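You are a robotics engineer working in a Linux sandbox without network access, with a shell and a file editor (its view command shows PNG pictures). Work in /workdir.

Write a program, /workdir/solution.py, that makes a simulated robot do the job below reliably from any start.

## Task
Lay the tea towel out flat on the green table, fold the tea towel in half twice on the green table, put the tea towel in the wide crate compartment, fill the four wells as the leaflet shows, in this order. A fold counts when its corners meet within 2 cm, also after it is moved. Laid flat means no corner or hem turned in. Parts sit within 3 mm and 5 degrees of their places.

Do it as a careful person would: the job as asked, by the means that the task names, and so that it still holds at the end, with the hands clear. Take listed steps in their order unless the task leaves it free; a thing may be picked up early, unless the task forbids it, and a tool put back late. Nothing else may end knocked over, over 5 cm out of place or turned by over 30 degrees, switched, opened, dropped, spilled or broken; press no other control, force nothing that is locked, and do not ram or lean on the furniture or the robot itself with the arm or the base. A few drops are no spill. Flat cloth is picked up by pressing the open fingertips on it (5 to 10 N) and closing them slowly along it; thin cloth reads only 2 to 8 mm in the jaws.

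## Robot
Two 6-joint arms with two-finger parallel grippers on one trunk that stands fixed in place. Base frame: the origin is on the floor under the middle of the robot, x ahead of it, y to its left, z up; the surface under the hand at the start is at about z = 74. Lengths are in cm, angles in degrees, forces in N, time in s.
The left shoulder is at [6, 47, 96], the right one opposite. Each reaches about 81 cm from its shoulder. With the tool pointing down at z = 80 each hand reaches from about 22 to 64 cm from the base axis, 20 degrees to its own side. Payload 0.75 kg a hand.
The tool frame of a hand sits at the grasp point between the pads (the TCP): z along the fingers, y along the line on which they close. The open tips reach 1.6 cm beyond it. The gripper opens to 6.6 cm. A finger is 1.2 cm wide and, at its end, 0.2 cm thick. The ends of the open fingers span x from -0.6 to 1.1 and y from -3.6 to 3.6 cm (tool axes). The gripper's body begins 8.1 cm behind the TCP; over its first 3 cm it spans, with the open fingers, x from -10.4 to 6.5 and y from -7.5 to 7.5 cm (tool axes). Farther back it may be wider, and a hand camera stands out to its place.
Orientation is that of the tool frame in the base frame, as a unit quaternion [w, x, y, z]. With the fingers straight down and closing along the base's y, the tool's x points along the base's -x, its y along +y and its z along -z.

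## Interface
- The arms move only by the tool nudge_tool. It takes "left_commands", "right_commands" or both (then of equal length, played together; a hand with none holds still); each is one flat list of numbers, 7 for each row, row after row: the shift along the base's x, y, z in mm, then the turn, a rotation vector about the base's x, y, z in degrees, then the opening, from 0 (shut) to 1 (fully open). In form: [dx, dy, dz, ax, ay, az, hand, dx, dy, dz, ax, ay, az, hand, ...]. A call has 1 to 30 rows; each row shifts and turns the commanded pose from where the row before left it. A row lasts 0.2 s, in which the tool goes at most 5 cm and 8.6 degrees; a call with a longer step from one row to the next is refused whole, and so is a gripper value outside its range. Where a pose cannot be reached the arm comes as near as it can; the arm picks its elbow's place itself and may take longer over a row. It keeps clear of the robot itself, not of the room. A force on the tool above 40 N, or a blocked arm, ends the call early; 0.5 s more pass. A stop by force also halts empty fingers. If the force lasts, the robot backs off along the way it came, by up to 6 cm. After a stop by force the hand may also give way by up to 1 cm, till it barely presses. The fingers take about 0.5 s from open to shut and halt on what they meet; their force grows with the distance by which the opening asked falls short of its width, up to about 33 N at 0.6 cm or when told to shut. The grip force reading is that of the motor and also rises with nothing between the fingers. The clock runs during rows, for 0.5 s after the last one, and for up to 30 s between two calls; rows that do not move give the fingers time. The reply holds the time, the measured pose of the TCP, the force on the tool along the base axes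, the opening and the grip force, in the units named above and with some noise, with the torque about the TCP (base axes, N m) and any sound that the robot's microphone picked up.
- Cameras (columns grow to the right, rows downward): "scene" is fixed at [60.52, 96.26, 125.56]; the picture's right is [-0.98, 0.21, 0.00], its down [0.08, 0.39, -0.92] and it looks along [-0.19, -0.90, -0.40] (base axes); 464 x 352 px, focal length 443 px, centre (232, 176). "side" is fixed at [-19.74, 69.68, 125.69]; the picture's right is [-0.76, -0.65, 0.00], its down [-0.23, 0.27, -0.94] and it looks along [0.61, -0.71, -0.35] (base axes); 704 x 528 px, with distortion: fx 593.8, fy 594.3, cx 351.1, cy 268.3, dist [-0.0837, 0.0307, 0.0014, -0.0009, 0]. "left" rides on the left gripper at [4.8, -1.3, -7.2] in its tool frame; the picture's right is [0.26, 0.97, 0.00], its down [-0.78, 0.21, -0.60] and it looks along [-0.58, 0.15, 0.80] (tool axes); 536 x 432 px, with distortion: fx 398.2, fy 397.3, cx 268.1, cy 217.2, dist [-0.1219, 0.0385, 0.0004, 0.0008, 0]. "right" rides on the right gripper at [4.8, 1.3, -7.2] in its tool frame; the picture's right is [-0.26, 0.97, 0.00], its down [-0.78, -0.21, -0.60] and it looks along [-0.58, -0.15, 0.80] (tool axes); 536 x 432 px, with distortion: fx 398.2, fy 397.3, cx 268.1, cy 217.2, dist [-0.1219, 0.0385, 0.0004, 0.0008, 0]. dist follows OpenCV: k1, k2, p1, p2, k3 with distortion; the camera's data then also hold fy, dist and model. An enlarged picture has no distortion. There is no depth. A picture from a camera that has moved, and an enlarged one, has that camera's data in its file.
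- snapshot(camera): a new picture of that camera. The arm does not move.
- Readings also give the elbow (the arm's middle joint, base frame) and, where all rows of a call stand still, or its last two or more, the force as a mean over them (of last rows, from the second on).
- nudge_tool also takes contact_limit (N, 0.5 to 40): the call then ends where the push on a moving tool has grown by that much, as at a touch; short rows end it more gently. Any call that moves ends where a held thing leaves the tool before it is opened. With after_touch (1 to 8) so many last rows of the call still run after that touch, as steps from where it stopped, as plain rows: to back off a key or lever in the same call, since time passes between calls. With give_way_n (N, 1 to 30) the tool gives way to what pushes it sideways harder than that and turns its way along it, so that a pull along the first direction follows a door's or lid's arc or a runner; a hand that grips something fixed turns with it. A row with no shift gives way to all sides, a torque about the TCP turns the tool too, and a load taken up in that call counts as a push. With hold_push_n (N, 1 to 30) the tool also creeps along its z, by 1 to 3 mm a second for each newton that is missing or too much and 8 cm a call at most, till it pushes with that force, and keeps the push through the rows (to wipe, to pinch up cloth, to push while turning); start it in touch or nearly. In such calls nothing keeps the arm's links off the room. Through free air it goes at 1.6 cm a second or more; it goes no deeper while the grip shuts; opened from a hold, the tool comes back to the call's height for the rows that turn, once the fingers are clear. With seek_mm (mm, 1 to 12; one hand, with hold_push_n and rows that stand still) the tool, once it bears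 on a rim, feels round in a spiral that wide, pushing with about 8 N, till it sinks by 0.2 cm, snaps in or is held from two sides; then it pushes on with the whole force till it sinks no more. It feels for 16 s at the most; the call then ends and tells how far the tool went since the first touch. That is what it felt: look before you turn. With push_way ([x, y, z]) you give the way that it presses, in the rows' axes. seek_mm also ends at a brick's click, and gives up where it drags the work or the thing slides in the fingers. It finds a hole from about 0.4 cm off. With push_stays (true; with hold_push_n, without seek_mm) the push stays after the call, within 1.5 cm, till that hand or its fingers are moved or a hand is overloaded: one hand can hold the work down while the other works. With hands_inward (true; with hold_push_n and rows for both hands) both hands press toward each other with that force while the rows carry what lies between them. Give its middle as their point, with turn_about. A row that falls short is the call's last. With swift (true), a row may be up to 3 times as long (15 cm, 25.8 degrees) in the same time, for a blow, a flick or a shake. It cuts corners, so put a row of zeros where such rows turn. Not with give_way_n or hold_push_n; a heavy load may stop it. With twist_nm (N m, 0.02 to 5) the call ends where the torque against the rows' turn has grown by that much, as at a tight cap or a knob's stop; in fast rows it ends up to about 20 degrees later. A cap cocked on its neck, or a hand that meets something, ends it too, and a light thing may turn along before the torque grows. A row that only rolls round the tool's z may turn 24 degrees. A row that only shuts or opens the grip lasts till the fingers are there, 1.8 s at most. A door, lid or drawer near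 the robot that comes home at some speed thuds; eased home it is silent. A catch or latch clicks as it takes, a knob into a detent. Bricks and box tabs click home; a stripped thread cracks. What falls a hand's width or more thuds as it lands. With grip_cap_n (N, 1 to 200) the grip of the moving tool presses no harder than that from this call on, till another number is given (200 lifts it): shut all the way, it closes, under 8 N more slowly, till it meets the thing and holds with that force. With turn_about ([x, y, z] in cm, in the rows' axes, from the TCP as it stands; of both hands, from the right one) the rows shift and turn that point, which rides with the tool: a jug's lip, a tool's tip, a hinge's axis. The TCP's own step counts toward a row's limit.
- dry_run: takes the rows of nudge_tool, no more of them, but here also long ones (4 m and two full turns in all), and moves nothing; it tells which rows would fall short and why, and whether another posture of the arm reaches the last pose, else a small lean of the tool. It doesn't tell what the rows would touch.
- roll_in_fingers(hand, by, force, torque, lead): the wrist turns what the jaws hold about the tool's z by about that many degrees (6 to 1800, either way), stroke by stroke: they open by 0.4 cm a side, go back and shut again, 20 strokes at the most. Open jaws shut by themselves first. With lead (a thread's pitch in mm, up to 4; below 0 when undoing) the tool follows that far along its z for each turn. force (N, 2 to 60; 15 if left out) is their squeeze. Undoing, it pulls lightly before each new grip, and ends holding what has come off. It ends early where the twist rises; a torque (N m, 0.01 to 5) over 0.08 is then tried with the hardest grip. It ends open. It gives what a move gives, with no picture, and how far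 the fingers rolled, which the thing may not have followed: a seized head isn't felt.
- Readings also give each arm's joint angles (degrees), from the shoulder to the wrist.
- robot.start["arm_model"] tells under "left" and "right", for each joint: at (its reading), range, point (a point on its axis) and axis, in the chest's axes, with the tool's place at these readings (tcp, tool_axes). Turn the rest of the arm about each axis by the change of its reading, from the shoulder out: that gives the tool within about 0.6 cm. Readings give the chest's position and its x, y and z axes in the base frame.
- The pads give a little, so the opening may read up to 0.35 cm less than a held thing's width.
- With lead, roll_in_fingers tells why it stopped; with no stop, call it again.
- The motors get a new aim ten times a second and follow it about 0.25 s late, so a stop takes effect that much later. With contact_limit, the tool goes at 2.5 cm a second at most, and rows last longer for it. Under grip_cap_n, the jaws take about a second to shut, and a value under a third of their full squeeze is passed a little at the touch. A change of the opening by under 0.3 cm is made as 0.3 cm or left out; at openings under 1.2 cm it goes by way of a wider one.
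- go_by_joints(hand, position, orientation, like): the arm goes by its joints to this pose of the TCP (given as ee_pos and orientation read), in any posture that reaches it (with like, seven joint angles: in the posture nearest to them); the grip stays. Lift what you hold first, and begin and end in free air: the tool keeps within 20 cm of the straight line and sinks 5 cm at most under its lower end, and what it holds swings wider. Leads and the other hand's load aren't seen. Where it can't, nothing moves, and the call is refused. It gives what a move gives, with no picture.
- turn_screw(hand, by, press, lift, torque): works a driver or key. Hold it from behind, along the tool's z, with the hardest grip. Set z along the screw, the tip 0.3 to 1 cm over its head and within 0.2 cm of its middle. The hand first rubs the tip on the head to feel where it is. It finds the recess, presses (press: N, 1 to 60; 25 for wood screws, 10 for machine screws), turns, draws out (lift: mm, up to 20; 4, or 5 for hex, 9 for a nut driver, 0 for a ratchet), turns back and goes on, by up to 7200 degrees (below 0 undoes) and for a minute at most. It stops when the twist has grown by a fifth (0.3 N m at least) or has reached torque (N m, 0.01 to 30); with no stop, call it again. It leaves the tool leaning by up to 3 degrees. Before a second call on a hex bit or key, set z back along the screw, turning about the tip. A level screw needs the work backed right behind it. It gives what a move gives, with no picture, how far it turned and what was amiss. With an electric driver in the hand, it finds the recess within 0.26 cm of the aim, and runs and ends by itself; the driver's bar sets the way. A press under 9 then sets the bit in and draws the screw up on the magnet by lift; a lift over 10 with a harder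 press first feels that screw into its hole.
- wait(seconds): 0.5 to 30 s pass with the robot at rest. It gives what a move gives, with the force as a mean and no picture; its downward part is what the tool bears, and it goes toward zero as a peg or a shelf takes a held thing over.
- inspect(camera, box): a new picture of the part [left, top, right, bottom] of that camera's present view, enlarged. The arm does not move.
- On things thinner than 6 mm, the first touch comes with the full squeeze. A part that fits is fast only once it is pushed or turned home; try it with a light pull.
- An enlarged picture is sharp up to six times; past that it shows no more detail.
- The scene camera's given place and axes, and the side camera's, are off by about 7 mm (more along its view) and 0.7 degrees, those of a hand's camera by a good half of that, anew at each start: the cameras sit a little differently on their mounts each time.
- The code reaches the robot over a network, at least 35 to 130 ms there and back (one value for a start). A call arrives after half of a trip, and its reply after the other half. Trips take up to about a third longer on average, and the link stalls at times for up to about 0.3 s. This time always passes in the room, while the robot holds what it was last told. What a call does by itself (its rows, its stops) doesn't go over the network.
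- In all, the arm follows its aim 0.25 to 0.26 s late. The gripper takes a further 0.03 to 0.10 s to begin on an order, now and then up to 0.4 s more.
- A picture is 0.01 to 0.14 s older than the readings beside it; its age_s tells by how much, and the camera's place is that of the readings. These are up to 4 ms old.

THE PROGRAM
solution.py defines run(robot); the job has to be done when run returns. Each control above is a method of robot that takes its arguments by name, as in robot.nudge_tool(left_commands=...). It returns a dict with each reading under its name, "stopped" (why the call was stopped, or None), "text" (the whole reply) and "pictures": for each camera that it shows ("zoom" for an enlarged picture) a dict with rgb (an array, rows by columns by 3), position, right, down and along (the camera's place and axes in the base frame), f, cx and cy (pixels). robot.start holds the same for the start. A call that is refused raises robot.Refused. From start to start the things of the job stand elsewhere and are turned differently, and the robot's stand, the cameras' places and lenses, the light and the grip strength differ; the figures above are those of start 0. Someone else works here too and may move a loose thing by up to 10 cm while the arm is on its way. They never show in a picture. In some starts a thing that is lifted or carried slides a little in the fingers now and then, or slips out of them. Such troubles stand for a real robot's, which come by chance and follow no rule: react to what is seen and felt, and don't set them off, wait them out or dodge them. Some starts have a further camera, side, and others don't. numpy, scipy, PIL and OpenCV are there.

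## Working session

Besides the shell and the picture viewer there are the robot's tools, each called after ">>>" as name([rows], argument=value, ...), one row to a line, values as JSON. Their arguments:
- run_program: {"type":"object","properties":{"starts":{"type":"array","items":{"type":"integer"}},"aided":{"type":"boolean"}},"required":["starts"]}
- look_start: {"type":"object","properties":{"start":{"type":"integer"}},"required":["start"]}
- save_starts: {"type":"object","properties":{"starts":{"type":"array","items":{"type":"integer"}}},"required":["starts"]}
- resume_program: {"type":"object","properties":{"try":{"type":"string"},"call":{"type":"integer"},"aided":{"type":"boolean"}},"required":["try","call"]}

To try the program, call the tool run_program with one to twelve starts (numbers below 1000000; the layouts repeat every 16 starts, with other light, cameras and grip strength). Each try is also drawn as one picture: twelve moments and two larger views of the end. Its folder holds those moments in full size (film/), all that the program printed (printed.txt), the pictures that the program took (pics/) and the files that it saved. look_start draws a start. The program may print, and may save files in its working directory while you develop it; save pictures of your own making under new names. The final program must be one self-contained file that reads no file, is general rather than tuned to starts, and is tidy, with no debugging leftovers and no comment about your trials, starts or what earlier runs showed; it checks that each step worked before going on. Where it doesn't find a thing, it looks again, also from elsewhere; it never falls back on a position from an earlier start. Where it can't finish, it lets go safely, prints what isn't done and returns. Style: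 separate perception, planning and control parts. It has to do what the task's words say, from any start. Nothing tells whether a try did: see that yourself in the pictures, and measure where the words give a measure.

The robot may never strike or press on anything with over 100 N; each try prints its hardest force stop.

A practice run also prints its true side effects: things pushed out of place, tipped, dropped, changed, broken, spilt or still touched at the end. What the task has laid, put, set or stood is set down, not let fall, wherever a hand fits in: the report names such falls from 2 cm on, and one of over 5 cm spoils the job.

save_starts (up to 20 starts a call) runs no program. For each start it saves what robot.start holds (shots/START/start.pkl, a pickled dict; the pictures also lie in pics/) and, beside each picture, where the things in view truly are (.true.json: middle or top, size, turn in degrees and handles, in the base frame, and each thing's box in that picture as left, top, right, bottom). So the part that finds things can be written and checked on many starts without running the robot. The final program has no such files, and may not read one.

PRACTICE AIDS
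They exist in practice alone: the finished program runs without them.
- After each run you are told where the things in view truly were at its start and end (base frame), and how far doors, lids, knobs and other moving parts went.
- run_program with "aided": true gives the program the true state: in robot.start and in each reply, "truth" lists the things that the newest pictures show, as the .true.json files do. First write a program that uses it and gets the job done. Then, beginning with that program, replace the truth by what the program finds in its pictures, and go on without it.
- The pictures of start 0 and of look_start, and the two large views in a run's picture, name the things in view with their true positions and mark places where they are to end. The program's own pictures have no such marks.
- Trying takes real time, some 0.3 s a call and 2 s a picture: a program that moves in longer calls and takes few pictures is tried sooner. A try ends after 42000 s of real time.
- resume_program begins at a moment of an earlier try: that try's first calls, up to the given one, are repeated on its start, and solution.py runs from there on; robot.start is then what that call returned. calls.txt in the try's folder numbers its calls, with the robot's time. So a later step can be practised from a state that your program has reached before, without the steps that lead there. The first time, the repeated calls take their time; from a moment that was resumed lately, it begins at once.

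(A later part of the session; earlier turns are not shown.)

```bash
cd /workdir; cat src/d_towel.py src/f_plan.py
```

```text
# ======================================================================================
# Perception: the towel
# ======================================================================================

TOWEL_LENGTH, TOWEL_WIDTH = 45.2, 31.2
# A corner's place, the direction of the hem that it is to be held by, and that of its other hem.
Corner = namedtuple("Corner", "p a b")
# A hem's corners by the hand that takes them, its length, and whether it is one of the long ones.
Hem = namedtuple("Hem", "corners length long")


def square_corner(p, a, inside):
    return Corner(p, a, across(a) * np.sign(across(a) @ inside))


class Quad:
    """Four corners: near right, far right, far left and near left."""

    def __init__(self, corners):
        self.corners = np.array(corners)
        self.centre = self.corners.mean(0)
        self.ends = {"right": self.corners[:2].mean(0), "left": self.corners[2:].mean(0)}
        self.leftward = unit(self.ends["left"] - self.ends["right"])
        self.away = -across(self.leftward)
        sides = norm(np.roll(self.corners, -1, 0) - self.corners)
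        self.widths, self.lengths = sides[::2], sides[1::2]

    def misfit(self, length, width):
        return max(abs(self.lengths - length).max(), abs(self.widths - width).max())


class Towel:
    """The outline of the cloth on the table, counter-clockwise in even steps."""

    STEP = 0.25

    def __init__(self, views, low, high, blocks):
        top = TopView(views, low, high, 0.15)
        red = top.count("red") > 0
        cloth = (top.count("cloth") > 0) & ~top.bare & top.outside(blocks, 0.3)
        cloth = ndimage.binary_fill_holes(shrunk(grown(top.patch(cloth, red), 3), 3))
        self.area, self.centre = cloth.sum() * top.cell ** 2, top.xy[cloth].mean(0)
        if (red & cloth).sum() * top.cell ** 2 < 6:
            raise Failure("the towel is not in sight")
        cells = max(cv2.findContours(cloth.astype(np.uint8), cv2.RETR_EXTERNAL, cv2.CHAIN_APPROX_NONE)[0], key=len)
        ring = ndimage.gaussian_filter1d(top.xy[cells[:, 0, 1], cells[:, 0, 0]], 1.5, axis=0, mode="wrap")
        way = np.r_[0, np.cumsum(norm(np.diff(ring, axis=0)))]
        self.points = np.array([np.interp(np.arange(0, way[-1], self.STEP), way, part) for part in ring.T]).T
        self.outward = -across(unit(self.ahead(0.75) - self.ahead(-0.75)))
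        self.seen = top.at(top.bare, self.points + self.outward * 0.7)
        self.cut = (np.minimum(self.points - low, high - self.points) < 1.2).any(1)
        self.striped = np.array([top.at(red, self.points - self.outward * depth) for depth in (0.8, 1.3, 1.8, 2.3)])

    def ahead(self, way):
        return np.roll(self.points, -round(way / self.STEP), axis=0)

    def unseen(self):
        """The middle of the longest stretch of the outline that no view shows, or None."""
        labels, count = ndimage.label(~self.seen & ~self.cut)
        longest = max((self.points[labels == k + 1] for k in range(count)), key=len, default=[])
        return longest.mean(0) if len(longest) * self.STEP > 3 else None

    def edge(self, p, way, inward, reach):
        """The straight edge that runs from near p along that way: a point on it, and its direction."""
        for band in (3.0, 1.0):
            local = (self.points - p) @ np.array([way, inward]).T
            on = self.seen & (local[:, 0] > 1) & (local[:, 0] < reach) & (abs(local[:, 1]) < band)
            on &= self.outward @ inward < -0.8
            if on.sum() * self.STEP > 2.5:
                fit = cv2.fitLine(self.points[on].astype(np.float32), cv2.DIST_L1, 0, 0.01, 0.01).ravel().astype(float)
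                way = fit[:2] * np.sign(fit[:2] @ way)
                p, inward = fit[2:] + way * ((p - fit[2:]) @ way), square_corner(p, way, inward).b
        return p, way

    def corner_near(self, guess, reach=11.0):
        """Where the edges meet that run roughly like a guessed corner's."""
        (p, a), (q, b) = self.edge(guess.p, guess.a, guess.b, reach), self.edge(guess.p, guess.b, guess.a, reach)
        if abs(a @ b) > 0.7:
            return guess
        return Corner(p + a * ((q - p) @ across(b)) / (a @ across(b)), a, b)

    def outermost(self, angle):
        """The corner that sticks out farthest along a heading."""
        p = self.points[self.seen][np.argmax(self.points[self.seen] @ along(angle))]
        corner = self.corner_near(Corner(p, along(angle + 135), along(angle - 135)))
        return corner if norm(corner.p - p) < 1.5 else corner._replace(p=p)

    @cached_property
    def quad(self):
        box = cv2.boxPoints(cv2.minAreaRect(self.points.astype(np.float32))).astype(float)
        box = np.array(sorted(box, key=lambda p: heading(p - box.mean(0))))
        box = max((np.roll(box, k, 0) for k in range(4)), key=lambda b: unit(b[3] - b[0])[1])
        return Quad([self.corner_near(Corner(p, unit(box[(i + 1) % 4] - p), unit(box[i - 1] - p))).p
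                     for i, p in enumerate(box)])

    def raggedness(self):
        """How far the outline strays from its four sides, or falls short of their corners."""
        ring = self.quad.corners.astype(np.float32)
        strays = max(abs(cv2.pointPolygonTest(ring, tuple(p), True)) for p in self.points[self.seen])
        return max(strays, norm(self.points[:, None] - ring).min(0).max())

    def measures(self, length, width, tolerance):
        """Whether the cloth lies as a rectangle of that size."""
        return self.quad.misfit(length, width) < tolerance and self.raggedness() < tolerance

    def corner_at(self, i, way):
        """The corner at a point of the outline, to be held by the hem that runs that way round."""
        a, b = (unit(self.ahead(side * 4.0)[i] - self.points[i]) for side in (way, -way))
        return Corner(self.points[i], *(along(heading(a + b) - 45 * side) for side in (way, -way)))

    def hems(self):
        """Stretches between two corners that look like a whole hem, each with its likeness.

        The stripes end on the short hems and run alongside the long ones.
        """
        before, after = unit(self.points - self.ahead(-2.5)), unit(self.ahead(2.5) - self.points)
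        bend = np.degrees(np.arctan2((across(before) * after).sum(1), (before * after).sum(1))) * self.seen
        tips = np.flatnonzero((bend == ndimage.maximum_filter1d(bend, 17, mode="wrap")) & (bend > 35))
        bordered = self.striped.any(0)
        for i, j in itertools.permutations(tips, 2):
            stretch = np.arange(i - 16, j + 16 + len(bend) * (j < i)) % len(bend)
            length, middle, beyond = (len(stretch) - 32) * self.STEP, stretch[28:-28], np.r_[stretch[:12], stretch[-12:]]
            if not 20 < length < 50:
                continue
            long = length > 37.5
            likeness = (min(bend[i], 90) + min(bend[j], 90) - max(0, abs(bend[middle]).max() - 30) / 2) / 45
            likeness -= abs(length - (TOWEL_LENGTH if long else TOWEL_WIDTH)) / 3
            if long:
                likeness += 8 * bordered[middle].mean() * (norm(self.points[i] - self.points[j]) / length) ** 2
            else:
                labels, count = ndimage.label(self.striped[0, middle])
                stripe_ends = sum(0.4 < (labels == k + 1).sum() * self.STEP < 2.4 for k in range(count))
                likeness += min(stripe_ends, 4) * 0.75 + 3 * bordered[beyond].mean()
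            corners = sorted([self.corner_at(i, 1), self.corner_at(j, -1)], key=lambda corner: -corner.p[1])
            yield likeness, Hem(dict(zip(HANDS, corners)), length, long)


# ======================================================================================
# Planning
# ======================================================================================

CAMERA_PLACE = {"left": np.array([4.8, -1.3, -7.2]), "right": np.array([4.8, 1.3, -7.2])}
# The line of sight through the middle of the gap that the open fingers leave.
CAMERA_SIGHT = {"left": unit([-0.46, 0.15, 0.89]), "right": unit([-0.46, -0.15, 0.89])}
FINGERTIP = np.array([0.25, 0.0, TIP_REACH])
CRUISE_Z = 87.0
CREASE_SHIFT, CREASE_INSET = 0.35, 2.6
HOME = {h: Pose(np.array([33.0, 38.0 * SIDE[h], 100.0]), tool_axes()) for h in HANDS}


def viewing_pose(hand, target, distance, R):
    return Pose(np.asarray(target, float) - R @ (CAMERA_SIGHT[hand] * distance + CAMERA_PLACE[hand]), R)


# Looks over the whole table from varied postures: x and y looked at, distance, yaw, pitch, roll.
SURVEY = {
    "left": [(37, 36, 46, 0, -20, 0), (62, 34, 46, 15, 4, 0), (58, 14, 46, -20, 8, -14), (48, 38, 34, -95, -14, 10),
             (34, 12, 38, -50, -20, 6), (46, -2, 40, -25, -2, -16), (48, 0, 32, -60, 8, 0), (46, -4, 44, -95, -4, 18),
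             (44, -36, 60, -75, 26, 8), (62, -26, 56, -50, 30, -10)],
    "right": [(38, -8, 44, 25, -14, 16), (46, -8, 32, 45, 10, 0), (48, -8, 42, 75, 0, -6), (44, -34, 30, 80, -6, -14),
              (44, -46, 36, 50, -14, 10), (46, -44, 44, 0, -10, 0), (46, -48, 40, -40, -4, -14), (44, -46, 28, 10, 0, -14),
              (66, -42, 44, 0, 26, 0), (62, -34, 46, 10, 16, 14)],
}


def survey_poses():
    return [{h: viewing_pose(h, (x, y, TABLE_Z + 2), distance, tool_axes(*angles))
             for h, (x, y, distance, *angles) in zip(HANDS, looks)} for looks in zip(*(SURVEY[h] for h in HANDS))]


def tip_pose(tip, R):
    return Pose(np.asarray(tip, float) - R @ FINGERTIP, R)


def tip_of(pose):
    return pose.p + pose.R @ FINGERTIP


def reaching(arm, tip, R, margin=3.0):
    """The fingertips at a point, the tool leaned from the axes R as little as reach demands."""
    axis = at_height(-across(unit((tip - arm.shoulder)[:2])), 0.0)
    for lean in range(0, 100, 2):
        pose = tip_pose(tip, turn_matrix(axis * lean) @ R)
        if arm.inverse(pose, margin) is not None:
            return pose
    raise Failure(f"the {arm.hand} hand cannot reach {np.round(tip)}")


# ---- keeping clear

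class Block:
    """An obstacle: a box on the table whose near face may lean back."""

    def __init__(self, centre, yaw, half, top, slope=0.0):
        u, v, foot = at_height(along(yaw), 0.0), at_height(along(yaw + 90), 0.0), at_height(centre, TABLE_Z)
        self.normals = np.array([u, v, -v, unit(UP * slope - u), UP])
        faces = [foot + u * half[0], foot + v * half[1], foot - v * half[1], foot - u * half[0], UP * top]
        self.offsets = (self.normals * faces).sum(1)

    def distance(self, points):
        beyond = points @ self.normals.T - self.offsets
        return norm(np.maximum(beyond, 0)) + np.minimum(beyond.max(-1), 0)


STAND = Block((0, 0), 0, (20, 100), 83.0)
# Balls that cover the gripper's body: x, y, z in the tool frame, and radius.
GRIPPER_BALLS = np.array([(0, 5.3, -10, 2.6), (0, -5.3, -10, 2.6), (0, 0, -11, 3.6), (-7.2, 0, -10.5, 3.3),
                          (-7.5, 0, -13.5, 3.3), (4.6, 0, -9, 2.6), (0, 0, -15.5, 4), (0, 0, -20, 4)])


def arm_balls(arm, q, width):
    """Centres and radii of balls that cover a hand and its forearm."""
    tool, (elbow, wrist) = arm.forward(q), arm.links(q)[4:]
    fingers = [(0.25, side * (width / 2 + h / 4), TIP_REACH - h, 0.6 + h / 4) for side in (1, -1) for h in (0.7, 2, 4, 6.5)]
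    local = np.vstack([fingers, GRIPPER_BALLS])
    forearm = wrist + np.outer([0.2, 0.4, 0.6, 0.8], elbow - wrist)
    return np.vstack([tool.p + local[:, :3] @ tool.R.T, forearm]), np.r_[local[:, 3], [3.6] * 4]


def gap_to_blocks(balls, blocks):
    return min((block.distance(balls[0]) - balls[1]).min() for block in blocks)


def gap_between(a, b):
    return (norm(a[0][:, None] - b[0]) - a[1][:, None] - b[1]).min()


def joint_tracks(routes):
    """Fine steps through each hand's list of joint angles, with the hands in step."""
    counts = 1 + np.max([abs(np.diff(route, axis=0)).max(1) for route in routes.values()], axis=0) // 3
    times = np.concatenate([[0]] + [i + np.arange(1, n + 1) / n for i, n in enumerate(counts)])
    return {h: np.array([np.interp(times, np.arange(len(route)), q) for q in np.transpose(route)]).T
            for h, route in routes.items()}


def plan_travel(arms, now, ends, blocks):
    """Joint tracks, stage by stage, that take hands over the things and past each other."""
    def over(hand, q, z):
        pose = arms[hand].forward(q)
        if pose.p[2] >= z:
            return q
        return arms[hand].inverse(reaching(arms[hand], tip_of(raised(pose, z - pose.p[2])), pose.R, -2), -2)

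    def gap(state, moving):
        balls = {h: arm_balls(arms[h], state[h], JAW_SPAN) for h in HANDS}
        return min([gap_between(*balls.values())]
                   + [gap_to_blocks(balls[h], blocks) for h in moving if balls[h][0][0, 2] > CRUISE_Z - 4])

    def expand(stages, z):
        state, tracks, least = dict(now), [], 9.0
        for stage in stages:
            routes = {h: [state[h], over(h, state[h], z), over(h, q, z), q] for h, q in stage.items()}
            tracks.append(joint_tracks(routes))
            for i in range(2, len(next(iter(tracks[-1].values()))), 2):
                state.update({h: track[i] for h, track in tracks[-1].items()})
                least = min(least, gap(state, stage))
            state.update(stage)
        return least, tracks

    home = {h: arms[h].inverse(HOME[h]) for h in HANDS}
    singly = [{h: q} for h, q in ends.items()]
    aside = [{h: home[h]} for h in HANDS]
    orders = [[ends], singly, singly[::-1]] if len(ends) == 2 else [[ends], [dict(home, **ends)]]
    orders += [[step, ends] for step in aside] + [[home, ends], aside + singly, aside[::-1] + singly[::-1]]
    best = (-math.inf, None)
    for z, stages in itertools.product((CRUISE_Z, CRUISE_Z + 8), orders):
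        best = max(best, expand(stages, z), key=lambda plan: round(plan[0], 1))
        if best[0] >= 1.0:
            break
    if best[0] < min(0.0, gap(now, HANDS)) - 1.0:
        raise Failure("there is no free way for the hands")
    return best[1]


def plan_look(arm, spot, distance, blocks, least_pitch=-24):
    """A clear pose from which a hand's camera looks at a spot as steeply as reach allows."""
    bearing = heading(spot[:2] - arm.shoulder[:2])
    for farther, pitch, swing in itertools.product(range(0, 31, 6), range(least_pitch, 49, 4), (0, -30, 30)):
        pose = viewing_pose(arm.hand, at_height(spot, TABLE_Z), distance + farther, tool_axes(bearing + swing, pitch))
        q = arm.inverse(pose, 2)
        if q is not None and pose.p[2] > CRUISE_Z - 2 and gap_to_blocks(arm_balls(arm, q, JAW_SPAN), blocks) > 2:
            return pose
    raise Failure(f"the {arm.hand} hand cannot look at {np.round(spot)}")


def plan_looks(arms, spots, distance, blocks):
    """Viewing poses for one hand or both, slanted enough to keep them apart."""
    for least_pitch in range(-24, 25, 8):
        poses = {h: plan_look(arms[h], np.asarray(spot), distance, blocks, least_pitch) for h, spot in spots.items()}
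        balls = [arm_balls(arms[h], arms[h].inverse(pose), JAW_SPAN) for h, pose in poses.items()]
        if len(balls) == 1 or gap_between(*balls) > 4:
< truncated lines 294-312 >
...f.clearings = np.array([[44, 16], [42, 26], [46, 6]])

    def room_from_towel(self, xy):
        """How far a place is from everything that the towel sweeps over."""
        x, y = xy[..., 0] - self.shift, xy[..., 1]
        return np.maximum(x - 67, np.minimum(x - 50, y - self.towel_y - 24.5))

    def parking_places(self, shoulder, taken):
        """Free places out of the towel's way, the handiest first."""
        grid = np.array(list(itertools.product(np.arange(50, 78, 0.5), np.arange(self.left_edge - 4.5, 10, -0.5))))
        grid = grid[(self.room_from_towel(grid) > 3.5) & np.all([norm(grid - xy[:2]) > 7.5 for xy in taken], axis=0)]
        return grid[np.argsort(norm(grid - shoulder[:2]))]


def block_of(solid, pose):
    """The obstacle that a thing is."""
    yaw = heading(max(pose.R.T[:2], key=lambda axis: norm(axis[:2])))
    extent = solid.points @ pose.R.T @ rot(2, yaw)
    slope = LEAFLET_SIZE[0] / 2 / LEAFLET_SIZE[2] if solid is LEAFLET else 0.0
    return Block(pose.p, yaw, extent[:, :2].max(0), pose.p[2] + extent[:, 2].max(), slope)


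# ---- pinching, sliding and carrying cloth

class Pinch:
    """One fingertip stands on the cloth at a spot, the other a width out from it, and they shut.

    With sweep 1 only the outer finger moves; with sweep 0 they meet in the middle.  The inner
    one stands a step higher, and the cloth is later to be turned by the angle goal.
    """

    def __init__(self, arm, spot, out, width, yaw, pitch, goal, sweep=1.0, step=0.0):
        self.arm, self.spot, self.out, self.width, self.yaw, self.pitch = arm, spot, out, width, yaw, pitch
        self.goal, self.sweep, self.step = goal, sweep, step
        self.turn = 0.0
        self.inset = np.zeros(2)

    def pose(self, width, z):
        """The hand with the jaws that wide and the outer fingertip at the height z."""
        slope = self.step / max(width + 0.2, 1.5)
        R = turn_matrix(at_height(across(self.out), 0.0) * math.degrees(math.asin(slope))) @ tool_axes(self.yaw, self.pitch)
        middle = self.spot + self.out * (self.width - self.sweep * (self.width - width)) / 2
        return tip_pose(at_height(middle, z + (width / 2 + 0.1) * slope + 0.6 * abs(R[2, 0])), R)

    @cached_property
    def balls(self):
        """The room that the hand takes when it has lifted the cloth."""
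        return arm_balls(self.arm, self.arm.inverse(self.pose(0.4, TABLE_Z + 2.5)), 0.4)

    def carried(self, tip, turn=None):
        """The hand with the pinched spot at a point, turned about the vertical since the pinch."""
        return reaching(self.arm, tip, tool_axes(self.yaw + (self.turn if turn is None else turn)))


def pinch_options(arm, spot, out, width, goal, blocks, **kind):
    """The ways to make a pinch, with their costs."""
    bearing = heading(spot - arm.shoulder[:2])
    for flip in (90, -90):
        yaw = bearing + wrap(heading(out) + flip - bearing)
        for pitch in sorted(range(-36, 46, 3), key=abs):
            pinch = Pinch(arm, spot, out, width, yaw, pitch, goal, **kind)
            joints = [arm.inverse(pinch.pose(w, TABLE_Z + z), 2) for w in (width, 0.4) for z in (0, 2.5)]
            if all(q is not None for q in joints) and gap_to_blocks(arm_balls(arm, joints[0], width), blocks) > 0.5:
                roll = max(abs(yaw - bearing), abs(yaw + goal - bearing))
                yield abs(pitch) + 0.1 * roll + 2 * max(0, roll - 135), pinch
                break


def cheapest(options, what):
    options = list(options)
    if not options:
        raise Failure(f"there is no way to {what}")
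    return min(options, key=lambda option: option[0])[1]


def corner_pinches(arm, corner, angle, slant, depth, blocks):
    """Pinches after which the corner's hem a is to head along an angle, with their costs.

    The best shuts across that hem at slant 1, and along the diagonal at slant 0.
    """
    for share in np.linspace(-1, 1, 7):
        out = along(heading(-corner.a - corner.b) + 45 * share * np.sign(across(corner.a) @ corner.b))
        spot = corner.p + (corner.a if share > 0 else corner.b) * 2.2 * abs(share) - out * depth
        for cost, pinch in pinch_options(arm, spot, out, depth + 1.4, wrap(angle - heading(corner.a)), blocks):
            pinch.inset = np.array([corner.a, corner.b]) @ (spot - corner.p)
            yield cost + 14 * abs(share - slant), pinch


def plan_hem_pinches(arms, hem, depth, blocks):
    """Pinches on both corners of a hem that keep the hands apart."""
    angle = 90 if hem.long else 180
    options = [corner_pinches(arms[h], hem.corners[h], angle + 180 * (h == "left"), float(hem.long or h == "right"),
                              depth, blocks) for h in HANDS]
    return cheapest(((a_cost + b_cost + 8 * max(0, 2 - gap_between(a.balls, b.balls)), {"left": a, "right": b})
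                     for (a_cost, a), (b_cost, b) in itertools.product(*options)), "pinch the towel's corners")


def plan_crease_pinch(arm, quad, blocks):
    """A pinch that raises the flat towel's middle line near one end."""
    corner = quad.corners[2 if arm.hand == "left" else 1]
    crest = corner - quad.away * (TOWEL_WIDTH / 2 + CREASE_SHIFT) - quad.leftward * SIDE[arm.hand] * CREASE_INSET
    return cheapest(pinch_options(arm, crest - quad.away * 2.6, quad.away, 5.2, wrap(90 - heading(quad.leftward)),
                                  blocks, sweep=0.0), "pinch the towel's middle")


def plan_packet_pinch(arm, quad, depth, turn, blocks):
    """A pinch that scoops up all four layers at the folded towel's open end."""
    spot = quad.ends["right"] + quad.leftward * depth
    pinch = cheapest(pinch_options(arm, spot, -quad.leftward, depth + 1.7, turn, blocks, step=0.4), "pinch the folded towel")
    pinch.inset = np.array([0.0, depth])
    return pinch


class Sheet:
    """The towel held by both hands a span apart, the left one along a heading from the right."""

    def __init__(self, pinches, span, angle):
        self.pinches, self.span, self.angle = pinches, span, angle

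    def station(self, middle, span, angle, share):
        return {h: (middle + at_height(along(angle), 0.0) * span / 2 * SIDE[h], k.turn + (k.goal - k.turn) * share)
                for h, k in self.pinches.items()}

    def at(self, x, y, height):
        return self.station(np.array([x, y, TABLE_Z + height]), self.span, self.angle, 1.0)

    def hoisted(self, tips, x, y, height):
        """Stations that lift the towel from where the fingertips are, and turn it on the way."""
        start, gap = (tips["left"] + tips["right"]) / 2, (tips["left"] - tips["right"])[:2]
        way, span = np.array([x, y, TABLE_Z + height]) - start, min(norm(gap), self.span)
        return [self.station(start + way * [t * t, t * t, min(1, 1.3 * t)], span + (self.span - span) * min(1, 1.6 * t),
                             heading(gap) + wrap(self.angle - heading(gap)) * t, t) for t in np.linspace(0.1, 1, 10)]


def plan_pull(arms, towel, hem, near_edge):
    """By how much the towel has to slide for both hands to reach a hem's corners."""
    def beyond_reach(shifts):
        return np.max([norm(hem.corners[h].p + shifts - arms[h].shoulder[:2]) - 60 for h in HANDS], axis=0)

    if beyond_reach(np.zeros(2)) < 5:
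        return np.zeros(2)
    nearest = min(0.0, near_edge + 4 - towel.points[:, 0].min())
    shifts = np.array(list(itertools.product(np.arange(nearest, 10), range(-25, 26))))
    return shifts[np.argmin(norm(shifts) + 4 * np.maximum(beyond_reach(shifts), 0))]


def leading_spot(towel, way):
    """The spot well inside the towel's outline from which it is best pulled along that way."""
    spots = towel.points - towel.outward * 3.6
    spots = spots[norm(spots[:, None] - towel.points).min(1) > 3.2]
    if len(spots) == 0:
        return towel.centre
    return spots[np.argmax((spots - towel.centre) @ way - abs((spots - towel.centre) @ across(way)))]


def plan_skid(arm, start, end, yaws, z):
    """Poses that take the fingertips along the table, turning from one yaw to the other."""
    count = 3 + int(max(norm(end - start) / 1.6, abs(yaws[1] - yaws[0]) / 5))
    for pitch in sorted(range(-36, 46, 3), key=abs):
        height = z + 0.6 * abs(math.sin(math.radians(pitch)))
        poses = [tip_pose(at_height(xy, height), tool_axes(yaw, pitch))
                 for xy, yaw in zip(np.linspace(start, end, count), np.linspace(*yaws, count))]
        if all(arm.inverse(raised(pose, lift), 2) is not None for pose in poses for lift in (0, 3)):
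            return poses
    raise Failure(f"the {arm.hand} hand cannot slide the towel")


def plan_towel_slide(arms, towel, pull):
    """The hand that slides the heaped towel by as much of the pull as it can, and its poses."""
    start = leading_spot(towel, unit(pull))
    for end in (start + pull * share for share in (1.0, 0.8, 0.6, 0.4)):
        for hand in sorted(HANDS, key=lambda h: norm(np.array([start, end]) - arms[h].shoulder[:2]).max()):
            yaw = heading((start + end) / 2 - arms[hand].shoulder[:2])
            with contextlib.suppress(Failure):
                return hand, plan_skid(arms[hand], start, end, (yaw, yaw), TABLE_Z + 0.6)
    raise Failure("the towel is out of reach")


class EndFold:
    """The poses of a hand that holds the strip's end by its faces and lays it on the other end."""

    def __init__(self, arm, end, way, depth):
        self.arm, self.end, self.way, self.depth = arm, end, way, depth

    def at(self, beyond, height, roll):
        """The fingertips so far along the strip from where they are to lay its end down, rolled as reach allows."""
        tip = at_height(self.end + self.way * (self.depth + beyond), TABLE_Z + height)
        poses = [tip_pose(tip, tool_axes(heading(self.way) - 90, 0, roll - less)) for less in range(0, 40, 2)]
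        return next((pose for pose in poses if self.arm.inverse(pose, 1) is not None), poses[0])


# ---- carrying items

def moved_by(pose, local):
    return Pose(pose.p + pose.R @ local.p, pose.R @ local.R)


def standing(pose):
    return pose.R[2, 2] > 0.9


Grip = namedtuple("Grip", "tool width")


def grips_on(item, pose, for_well):
    """Ways to hold an item, as the tool's pose in its axes; a well needs an upright hand on the broad faces."""
    yaws = range(0, 360, 15 if item.round else 180 if for_well else 90)
    leans = [0] if for_well else range(-60, 61, 6) if standing(pose) else range(-132, 133, 6)
    for R in itertools.starmap(tool_axes, itertools.product(yaws, leans)):
        width = item.size[0] if item.round else abs(R[:2, 1]) @ item.size[:2]
        if abs(pose.R[2] @ R[:, 1]) < (0.6 if item.round else 0.2) and pose.R[2] @ R[:, 2] < -0.6:
            if standing(pose):
                tip = UP * (item.size[2] / 2 - item.hold - 1.2 * (not for_well))
            else:
                tip = R[:, 2] * 0.8 + pose.R[2] * max(0, TABLE_Z + 1.3 - pose.p[2])
            yield Grip(tip_pose(tip, R), width)


def jaw_width(grip):
    return min(JAW_SPAN, grip.width + 2.6)


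def pose_cost(arm, pose, width, blocks):
    """How awkward a pose for taking or leaving an item is; infinite if it is not clear or out of reach."""
    joints = [arm.inverse(p, 2) for p in (pose, drawn_back(pose, 7))]
    if any(q is None for q in joints):
        return math.inf
    centres, radii = arm_balls(arm, joints[0], width)
    gap = gap_to_blocks((centres, radii), blocks)
    heights = centres[:, 2] - radii - TABLE_Z
    if gap < 0.2 or heights[:8].min() < 0 or heights[8:].min() < 1:
        return math.inf
    roll = abs(joints[0][5] + joints[0][3] * math.cos(math.radians(joints[0][4])))
    return math.degrees(math.acos(np.clip(-pose.R[2, 2], -1, 1))) + 0.08 * roll + 2 * max(0, roll - 140) + 8 * max(0, 2 - gap)


def item_gap(item, pose, blocks):
    return gap_to_blocks((pose.p + item.points @ pose.R.T, 0.0), blocks)


def plan_carry(arm, item, grip, start, goal, blocks):
    """Tool poses that take an item, as low as is clear, from over its start to over its goal."""
    tools = [moved_by(pose, grip.tool) for pose in (start, goal)]
    bearings = [heading(tool.p - arm.shoulder) for tool in tools]
    turn = np.diff([b + wrap(heading(tool.R[:, 1]) - 90 - b) for b, tool in zip(bearings, tools)])[0]
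    for lift in (2.5, 5.5, 9.5):
        z = max(start.p[2] + lift, TABLE_Z + item.size.max() / 2 + lift)
        ends = Pose(at_height(start.p, z), start.R), Pose(at_height(goal.p, z), rot(2, -turn) @ goal.R)
        shares = np.linspace(0, 1, 3 + int(norm(goal.p - start.p) / 4 + abs(turn) / 25))
        poses = [Pose(pose.p, rot(2, turn * t) @ pose.R) for t in shares for pose in [blend(*ends, t)]]
        joints = [arm.inverse(moved_by(pose, grip.tool), 0) for pose in poses]
        if all(q is not None and gap_to_blocks(arm_balls(arm, q, grip.width), blocks) > 1 and item_gap(item, pose, blocks) > 0.8
               for q, pose in zip(joints, poses)) and abs(np.diff(joints, axis=0)).max() < 90:
            return [moved_by(pose, grip.tool) for pose in poses]
    return None


def plan_move(arm, item, start, goals, blocks, for_well=False):
    """The handiest grip and goal for moving an item, or None."""
    grips = grips_on(item, start, for_well)
    picks = [(pose_cost(arm, moved_by(start, grip.tool), jaw_width(grip), blocks) + 2 * grip.width, grip) for grip in grips]
    goals = [goal for goal in goals if for_well or item_gap(item, goal, blocks) > 1]
    best = (math.inf, None)
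    for pick_cost, grip in sorted(picks, key=lambda pick: pick[0]):
        for goal in goals if pick_cost < best[0] else []:
            cost = pick_cost + pose_cost(arm, moved_by(goal, grip.tool), grip.width + 1.2, blocks)
            if cost < best[0] and plan_carry(arm, item, grip, start, goal, blocks):
                best = (cost, (grip, goal))
    return best[1]


def standing_at(item, xy):
    return [item.resting(xy, yaw) for yaw in range(0, 360, 15)]


def lying_at(item, xy, pose, shoulder):
    """Poses in which an item that lies like this one has its top toward a shoulder, ready to be stood up."""
    turn = heading(shoulder[:2] - xy) - heading(pose.R[:, 2])
    return [item.resting(xy, turn + swing, pose.R) for swing in (0, -30, 30)]


def plan_drag(arm, pose, toward, blocks):
    """Poses that draw an item, lying where it cannot be gripped, into the clear under the fingertips."""
    yaw, angle = heading(pose.p - arm.shoulder), heading(toward - pose.p[:2])
    ways = [np.linspace(pose.p, pose.p + at_height(along(angle + swing), 0.0) * 8, 6) for swing in (0, 30, -30, 60, -60)]
    way = max(ways, key=lambda way: min(4.5, gap_to_blocks((way[2:], 0.0), blocks)))
    return plan_skid(arm, way[0, :2], way[-1, :2], (yaw, yaw), 2 * pose.p[2] - TABLE_Z)


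def seated_in(item, crate):
    """The item's poses in its well."""
    centre = at_height(crate.p + crate.R @ at_height(item.well, 0.0), CRATE_FLOOR_Z + item.size[2] / 2)
    return [Pose(centre, crate.R @ rot(2, yaw)) for yaw in (range(0, 360, 15) if item.round else (90, 270))]
```

```bash
cd /workdir; sed -n 153,180p src/f_plan.py; cat src/g_rig.py
```

```text
    for least_pitch in range(-24, 25, 8):
        poses = {h: plan_look(arms[h], np.asarray(spot), distance, blocks, least_pitch) for h, spot in spots.items()}
        balls = [arm_balls(arms[h], arms[h].inverse(pose), JAW_SPAN) for h, pose in poses.items()]
        if len(balls) == 1 or gap_between(*balls) > 4:
            break
    return poses


# ---- sharing out the table

class Layout:
    """Where on the table the work is done."""

    def __init__(self, near_edge, left_edge, crate):
        self.near_edge, self.left_edge = near_edge, left_edge
        self.shift = max(0.0, near_edge - 23.5)
        crate_side = crate.p[1] + CRATE_SIZE[1] / 2
        self.hanging = np.array([44 + self.shift, max(-11.0, crate_side + 8.5)])
        self.towel_y = max(-3.0, crate_side + 31.5)
        self.lane_x = 38.0
        self.packet = np.array([41.0, 2.0])
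        self.handovers = np.array([[32, 0], [30, -4], [36, 0]]) + [self.shift, 0]
        self.clearings = np.array([[44, 16], [42, 26], [46, 6]])

    def room_from_towel(self, xy):
        """How far a place is from everything that the towel sweeps over."""
        x, y = xy[..., 0] - self.shift, xy[..., 1]
        return np.maximum(x - 67, np.minimum(x - 50, y - self.towel_y - 24.5))


# ======================================================================================
# Control
# ======================================================================================

GRIP_FORCE = 15


class Rig:
    """Moves the hands to true poses, making up for joint errors, sag and friction."""

    ROW_TIME = 0.2

    def __init__(self, robot):
        self.robot = robot
        self.reading = robot.start
        self.arms = {h: Arm(h, robot.start) for h in HANDS}
        self.blocks = [STAND]
        self.width = {h: JAW_SPAN for h in HANDS}
        self.push = {h: 0.0 for h in HANDS}
        self.goal, self.aim, self.drag, self.pivot = {}, {}, {}, {}
        for hand in HANDS:
            self.drag[hand] = np.zeros(6)
            self.resync(hand)

    # ---- readings

    def read_joints(self, hand):
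        return np.array(self.reading[hand + "_joint angles"], float)[Arm.JOINTS]

    def joints(self, hand):
        q = self.read_joints(hand)
        return q + self.arms[hand].offset(q)

    def pose(self, hand):
        return self.arms[hand].forward(self.joints(hand))

    def opening(self, hand):
        return self.reading[hand + "_opening"]

    def force(self, hand):
        return np.array(self.reading[hand + "_force"], float)

    def look(self, hand):
        picture = self.robot.snapshot(camera=hand)["pictures"][hand]
        return View(picture, self.arms[hand], self.read_joints(hand), self.opening(hand))

    # ---- moving

    def aim_for(self, hand, q):
        """The pose to ask for so that the joints come to rest at the true angles q."""
        arm = self.arms[hand]
        return arm.forward(q - arm.offset(q) - arm.rest_error(q, self.drag[hand], self.push[hand]))

    def resync(self, hand):
        """Take the motors' aim anew from where the hand rests."""
        self.goal[hand] = self.pivot[hand] = self.joints(hand)
        self.aim[hand] = self.aim_for(hand, self.goal[hand])

    def target(self, hand):
        """The true pose that the hand was last sent to."""
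        return self.arms[hand].forward(self.goal[hand])

    def next_row(self, hand, q, width, push):
        """The row that takes the hand on to the joint angles q."""
        self.push[hand] = push
        moved = q - self.pivot[hand]
        self.drag[hand] = np.where(abs(moved) > 0.2, np.sign(moved), self.drag[hand])
        self.pivot[hand] = np.where(moved * self.drag[hand] > 0, q, self.pivot[hand])
        before, after = self.aim[hand], self.aim_for(hand, q)
        after = blend(before, after, 1 / max(1.0, pose_gap(before, after, 4.9, 8.4)))
        self.goal[hand], self.aim[hand], self.width[hand] = q, after, width
        return [*(after.p - before.p) * 10, *turn_vector(after.R @ before.R.T), min(1.0, width / JAW_SPAN)]

    def play(self, tracks, widths=None, pushes=None, **options):
        """Run rows of joint angles, jaw widths and downward pushes per hand; False if cut short."""
        count = max(len(track) for track in tracks.values())
        for first in range(0, count, 30):
            commands = {}
            for hand, track in tracks.items():
                columns = track, (widths or {}).get(hand, [self.width[hand]]), (pushes or {}).get(hand, [0.0])
                rows = [self.next_row(hand, *(column[min(i, len(column) - 1)] for column in columns))
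                        for i in range(first, min(first + 30, count))]
                commands[hand + "_commands"] = [float(x) for row in rows for x in row]
            self.reading = self.robot.nudge_tool(**commands, **options)
            if self.reading["stopped"] or "out of reach" in self.reading["text"]:
                for hand in tracks:
                    self.resync(hand)
                return False
        return True

    def track(self, hand, poses, counts, by_joints=False):
        """Joint angles row by row, from the hand's goal through the poses."""
        arm, track = self.arms[hand], []
        q, pose = self.goal[hand], self.target(hand)
        for goal, count in zip(poses, counts):
            end = arm.inverse(goal, -6)
            for share in np.arange(1, count + 1) / count:
                if by_joints and end is not None:
                    track.append(q + (end - q) * share)
                else:
                    track.append(arm.inverse(blend(pose, goal, share), -6))
            if any(step is None for step in track) or (by_joints and abs(end - q).max() > 200):
                raise Failure(f"the {hand} hand cannot reach {np.round(goal.p)}")
            q, pose = end, goal
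        return track

    def follow(self, fine, speed, widths=None, ease=True, calm=False, **options):
        """Run finely stepped joint tracks at speed cm/s; calm ones do not set hanging cloth swinging."""
        step, rows = min(speed * self.ROW_TIME, 3.6), 1e-6
        for hand, joints in fine.items():
            poses = [self.arms[hand].forward(q) for q in joints]
            gaps = [pose_gap(a, b, step, min(6.5, 2 + 2 * step)) for a, b in zip(poses, poses[1:])]
            rows = np.maximum(rows, np.maximum(gaps, abs(np.diff(joints, axis=0)).max(1) / 11))
        clock = np.r_[0, np.cumsum(rows)]
        times = np.linspace(0, clock[-1], math.ceil(clock[-1]) + 1)
        times = np.r_[times[1:-1], times[-1] - times[1] * np.array([0.35, 0.08] * (ease and not calm) + [0])]
        times = np.pad(times, 3 * calm, constant_values=(0, times[-1]))
        window = np.ones(4) / 4 if calm else np.ones(1)
        tracks = {h: list(np.array([np.convolve(np.interp(times, clock, q), window, "valid") for q in joints.T]).T)
                  for h, joints in fine.items()}
        return self.play(tracks, {h: [w] for h, w in (widths or {}).items()}, **options)

    def move(self, paths, speed=15.0, by_joints=False, **options):
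        """Move the hands together through their poses (one or a list per hand)."""
        paths = {h: [p] if isinstance(p, Pose) else list(p) for h, p in paths.items()}
        counts = np.max([[1 + int(pose_gap(a, b, 1.5, 4)) for a, b in zip([self.target(h)] + poses, poses)]
                         for h, poses in paths.items()], axis=0)
        fine = {h: np.array([self.goal[h]] + self.track(h, poses, counts, by_joints)) for h, poses in paths.items()}
        return self.follow(fine, speed, **options)

    def travel(self, goals, widths=None, speed=20.0, ease=True):
        """Take hands to poses by a free way; a hand that is in the way goes home."""
        ends = {h: self.arms[h].inverse(pose, -2) for h, pose in goals.items()}
        if any(q is None for q in ends.values()):
            raise Failure("a hand cannot reach its goal")
        stages = plan_travel(self.arms, self.goal, ends, self.blocks)
        for stage in stages:
            last = stage is stages[-1]
            if not self.follow(stage, speed, widths, ease and last) and not last:
                raise Failure("a hand was stopped on its way")

    def settle(self, hands, tolerance=0.15, tries=3):
        """Correct what the hands, in free air, are still off their goals."""
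        for _ in range(tries):
            goals = {h: self.goal[h] for h in hands if norm(self.pose(h).p - self.target(h).p) > tolerance}
            if not goals:
                return
            for hand in goals:
                self.resync(hand)
            self.play({h: [q, q] for h, q in goals.items()})

    def jaws(self, widths, rows=2, goals=None, **options):
        """Open or shut the jaws evenly over so many rows, while the hands go on to goals."""
        goals = {h: (goals or {}).get(h, raised(self.target(h), 0.02)) for h in widths}
        tracks = {h: self.track(h, [goals[h]], [rows + 1]) for h in widths}
        ramps = {h: np.linspace(self.width[h], w, rows + 1)[1:] for h, w in widths.items()}
        return self.play(tracks, ramps, **options)

    def tips(self):
        return {h: tip_of(self.target(h)) for h in HANDS}

    # ---- cloth

    def press(self, poses, push):
        """Set the open fingertips down with a push; returns how far above their poses they stop."""
        self.move({h: raised(pose, 1.2) for h, pose in poses.items()}, 8)
        self.settle(poses, 0.2, 2)
        self.play({h: self.track(h, [pose, pose], [3, 3]) for h, pose in poses.items()}, None,
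                  {h: [0, 0, 0, push / 2, push] for h in poses})
        return {h: float(np.clip(self.pose(h).p[2] - pose.p[2], -0.5, 0.8)) for h, pose in poses.items()}

    def pinch(self, pinches, push=7.0, rows=6):
        """Press the fingertips down, shut them along the table and lift them a little."""
        z = TABLE_Z + 0.2
        self.travel({h: k.pose(k.width, z + 4) for h, k in pinches.items()}, {h: k.width for h, k in pinches.items()}, ease=False)
        level = self.press({h: k.pose(k.width, z) for h, k in pinches.items()}, push)
        widths = {h: [*np.linspace(k.width, 0, rows + 1), 0, 0] for h, k in pinches.items()}
        tracks = {h: self.track(h, [k.pose(max(0.4, w), z + level[h]) for w in [k.width] + widths[h][:-1]], [1] * (rows + 3))
                  for h, k in pinches.items()}
        self.play(tracks, widths, {h: [push] for h in pinches}, grip_cap_n=200)
        self.move({h: k.pose(0.4, z + 2.5) for h, k in pinches.items()}, 7, ease=False)

    def holds(self, hands, thickness=0.08):
        return all(self.opening(h) >= thickness for h in hands)

    def carry(self, pinches, stations, speed=None, **options):
        """Take pinched cloth through stations (a point and a turn per hand); one a row if no speed is given."""
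        paths = {h: [k.carried(*station[h]) for station in stations] for h, k in pinches.items()}
        for hand, pinch in pinches.items():
            pinch.turn = stations[-1][hand][1]
        if speed:
            done = self.move(paths, speed, by_joints=True, **options)
        else:
            done = self.play({h: self.track(h, poses, [1] * len(poses), True) for h, poses in paths.items()})
        if not (done and self.holds(pinches)):
            raise Failure("the towel was lost or caught on its way")

    def let_go(self, pinches, width=3.5, rise=5.0):
        """Open the outer fingers only, and rise."""
        outs = {h: at_height(along(heading(k.out) + k.turn), 0.0) for h, k in pinches.items()}
        tips = {h: self.tips()[h] + outs[h] * (width / 2 - 0.2) for h in pinches}
        self.jaws({h: width for h in pinches}, 4, {h: k.carried(tips[h]) for h, k in pinches.items()})
        self.move({h: k.carried(tips[h] + UP * rise) for h, k in pinches.items()}, 10, ease=False)

    def skid(self, hand, poses, width, push, hover=2.5):
        """Slide cloth over the table under the open fingertips."""
        self.travel(dict(HOME, **{hand: raised(poses[0], hover)}), {hand: width}, ease=False)
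        level = self.press({hand: poses[0]}, push)[hand]
        self.play({hand: self.track(hand, [raised(pose, level) for pose in poses[1:] + poses[-1:]], [1] * len(poses))},
                  None, {hand: [push]})
        self.resync(hand)
        self.move({hand: raised(self.target(hand), hover + 0.5)}, 8, ease=False)

    def set_down_cloth(self):
        """Lower whatever cloth the hands hold, and open them."""
        for hand in HANDS:
            if self.width[hand] < 0.1:
                tip = self.tips()[hand]
                clear = min(block.distance(at_height(tip, TABLE_Z + 3)) for block in self.blocks) > 8
                low = at_height(tip, min(tip[2], TABLE_Z + (5 if clear else 12)))
                self.move({hand: reaching(self.arms[hand], low, self.target(hand).R, -2)}, 12, by_joints=True)
                self.jaws({hand: JAW_SPAN})

    # ---- items

    def back_off(self, hand, way):
        """Draw the hand back along its fingers, if they are down among the things."""
        if tip_of(self.target(hand))[2] < CRUISE_Z - 3:
            self.move({hand: drawn_back(self.target(hand), way)}, 12, ease=False)

    def grip(self, hand, width):
        """Shut the jaws gently; True if they hold something about that wide."""
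        self.jaws({hand: 0.0}, 2, grip_cap_n=GRIP_FORCE)
        self.play({hand: [self.goal[hand]] * 2})
        return abs(self.opening(hand) + 0.15 - width) < 0.5

    def feel_for_hole(self, hand):
        """Let the robot push the held thing down, feeling round for a hole."""
        self.reading = self.robot.nudge_tool(**{hand + "_commands": [0.0] * 7 * 3}, hold_push_n=5, seek_mm=6)
        self.push[hand] = 5.0
        self.resync(hand)
```

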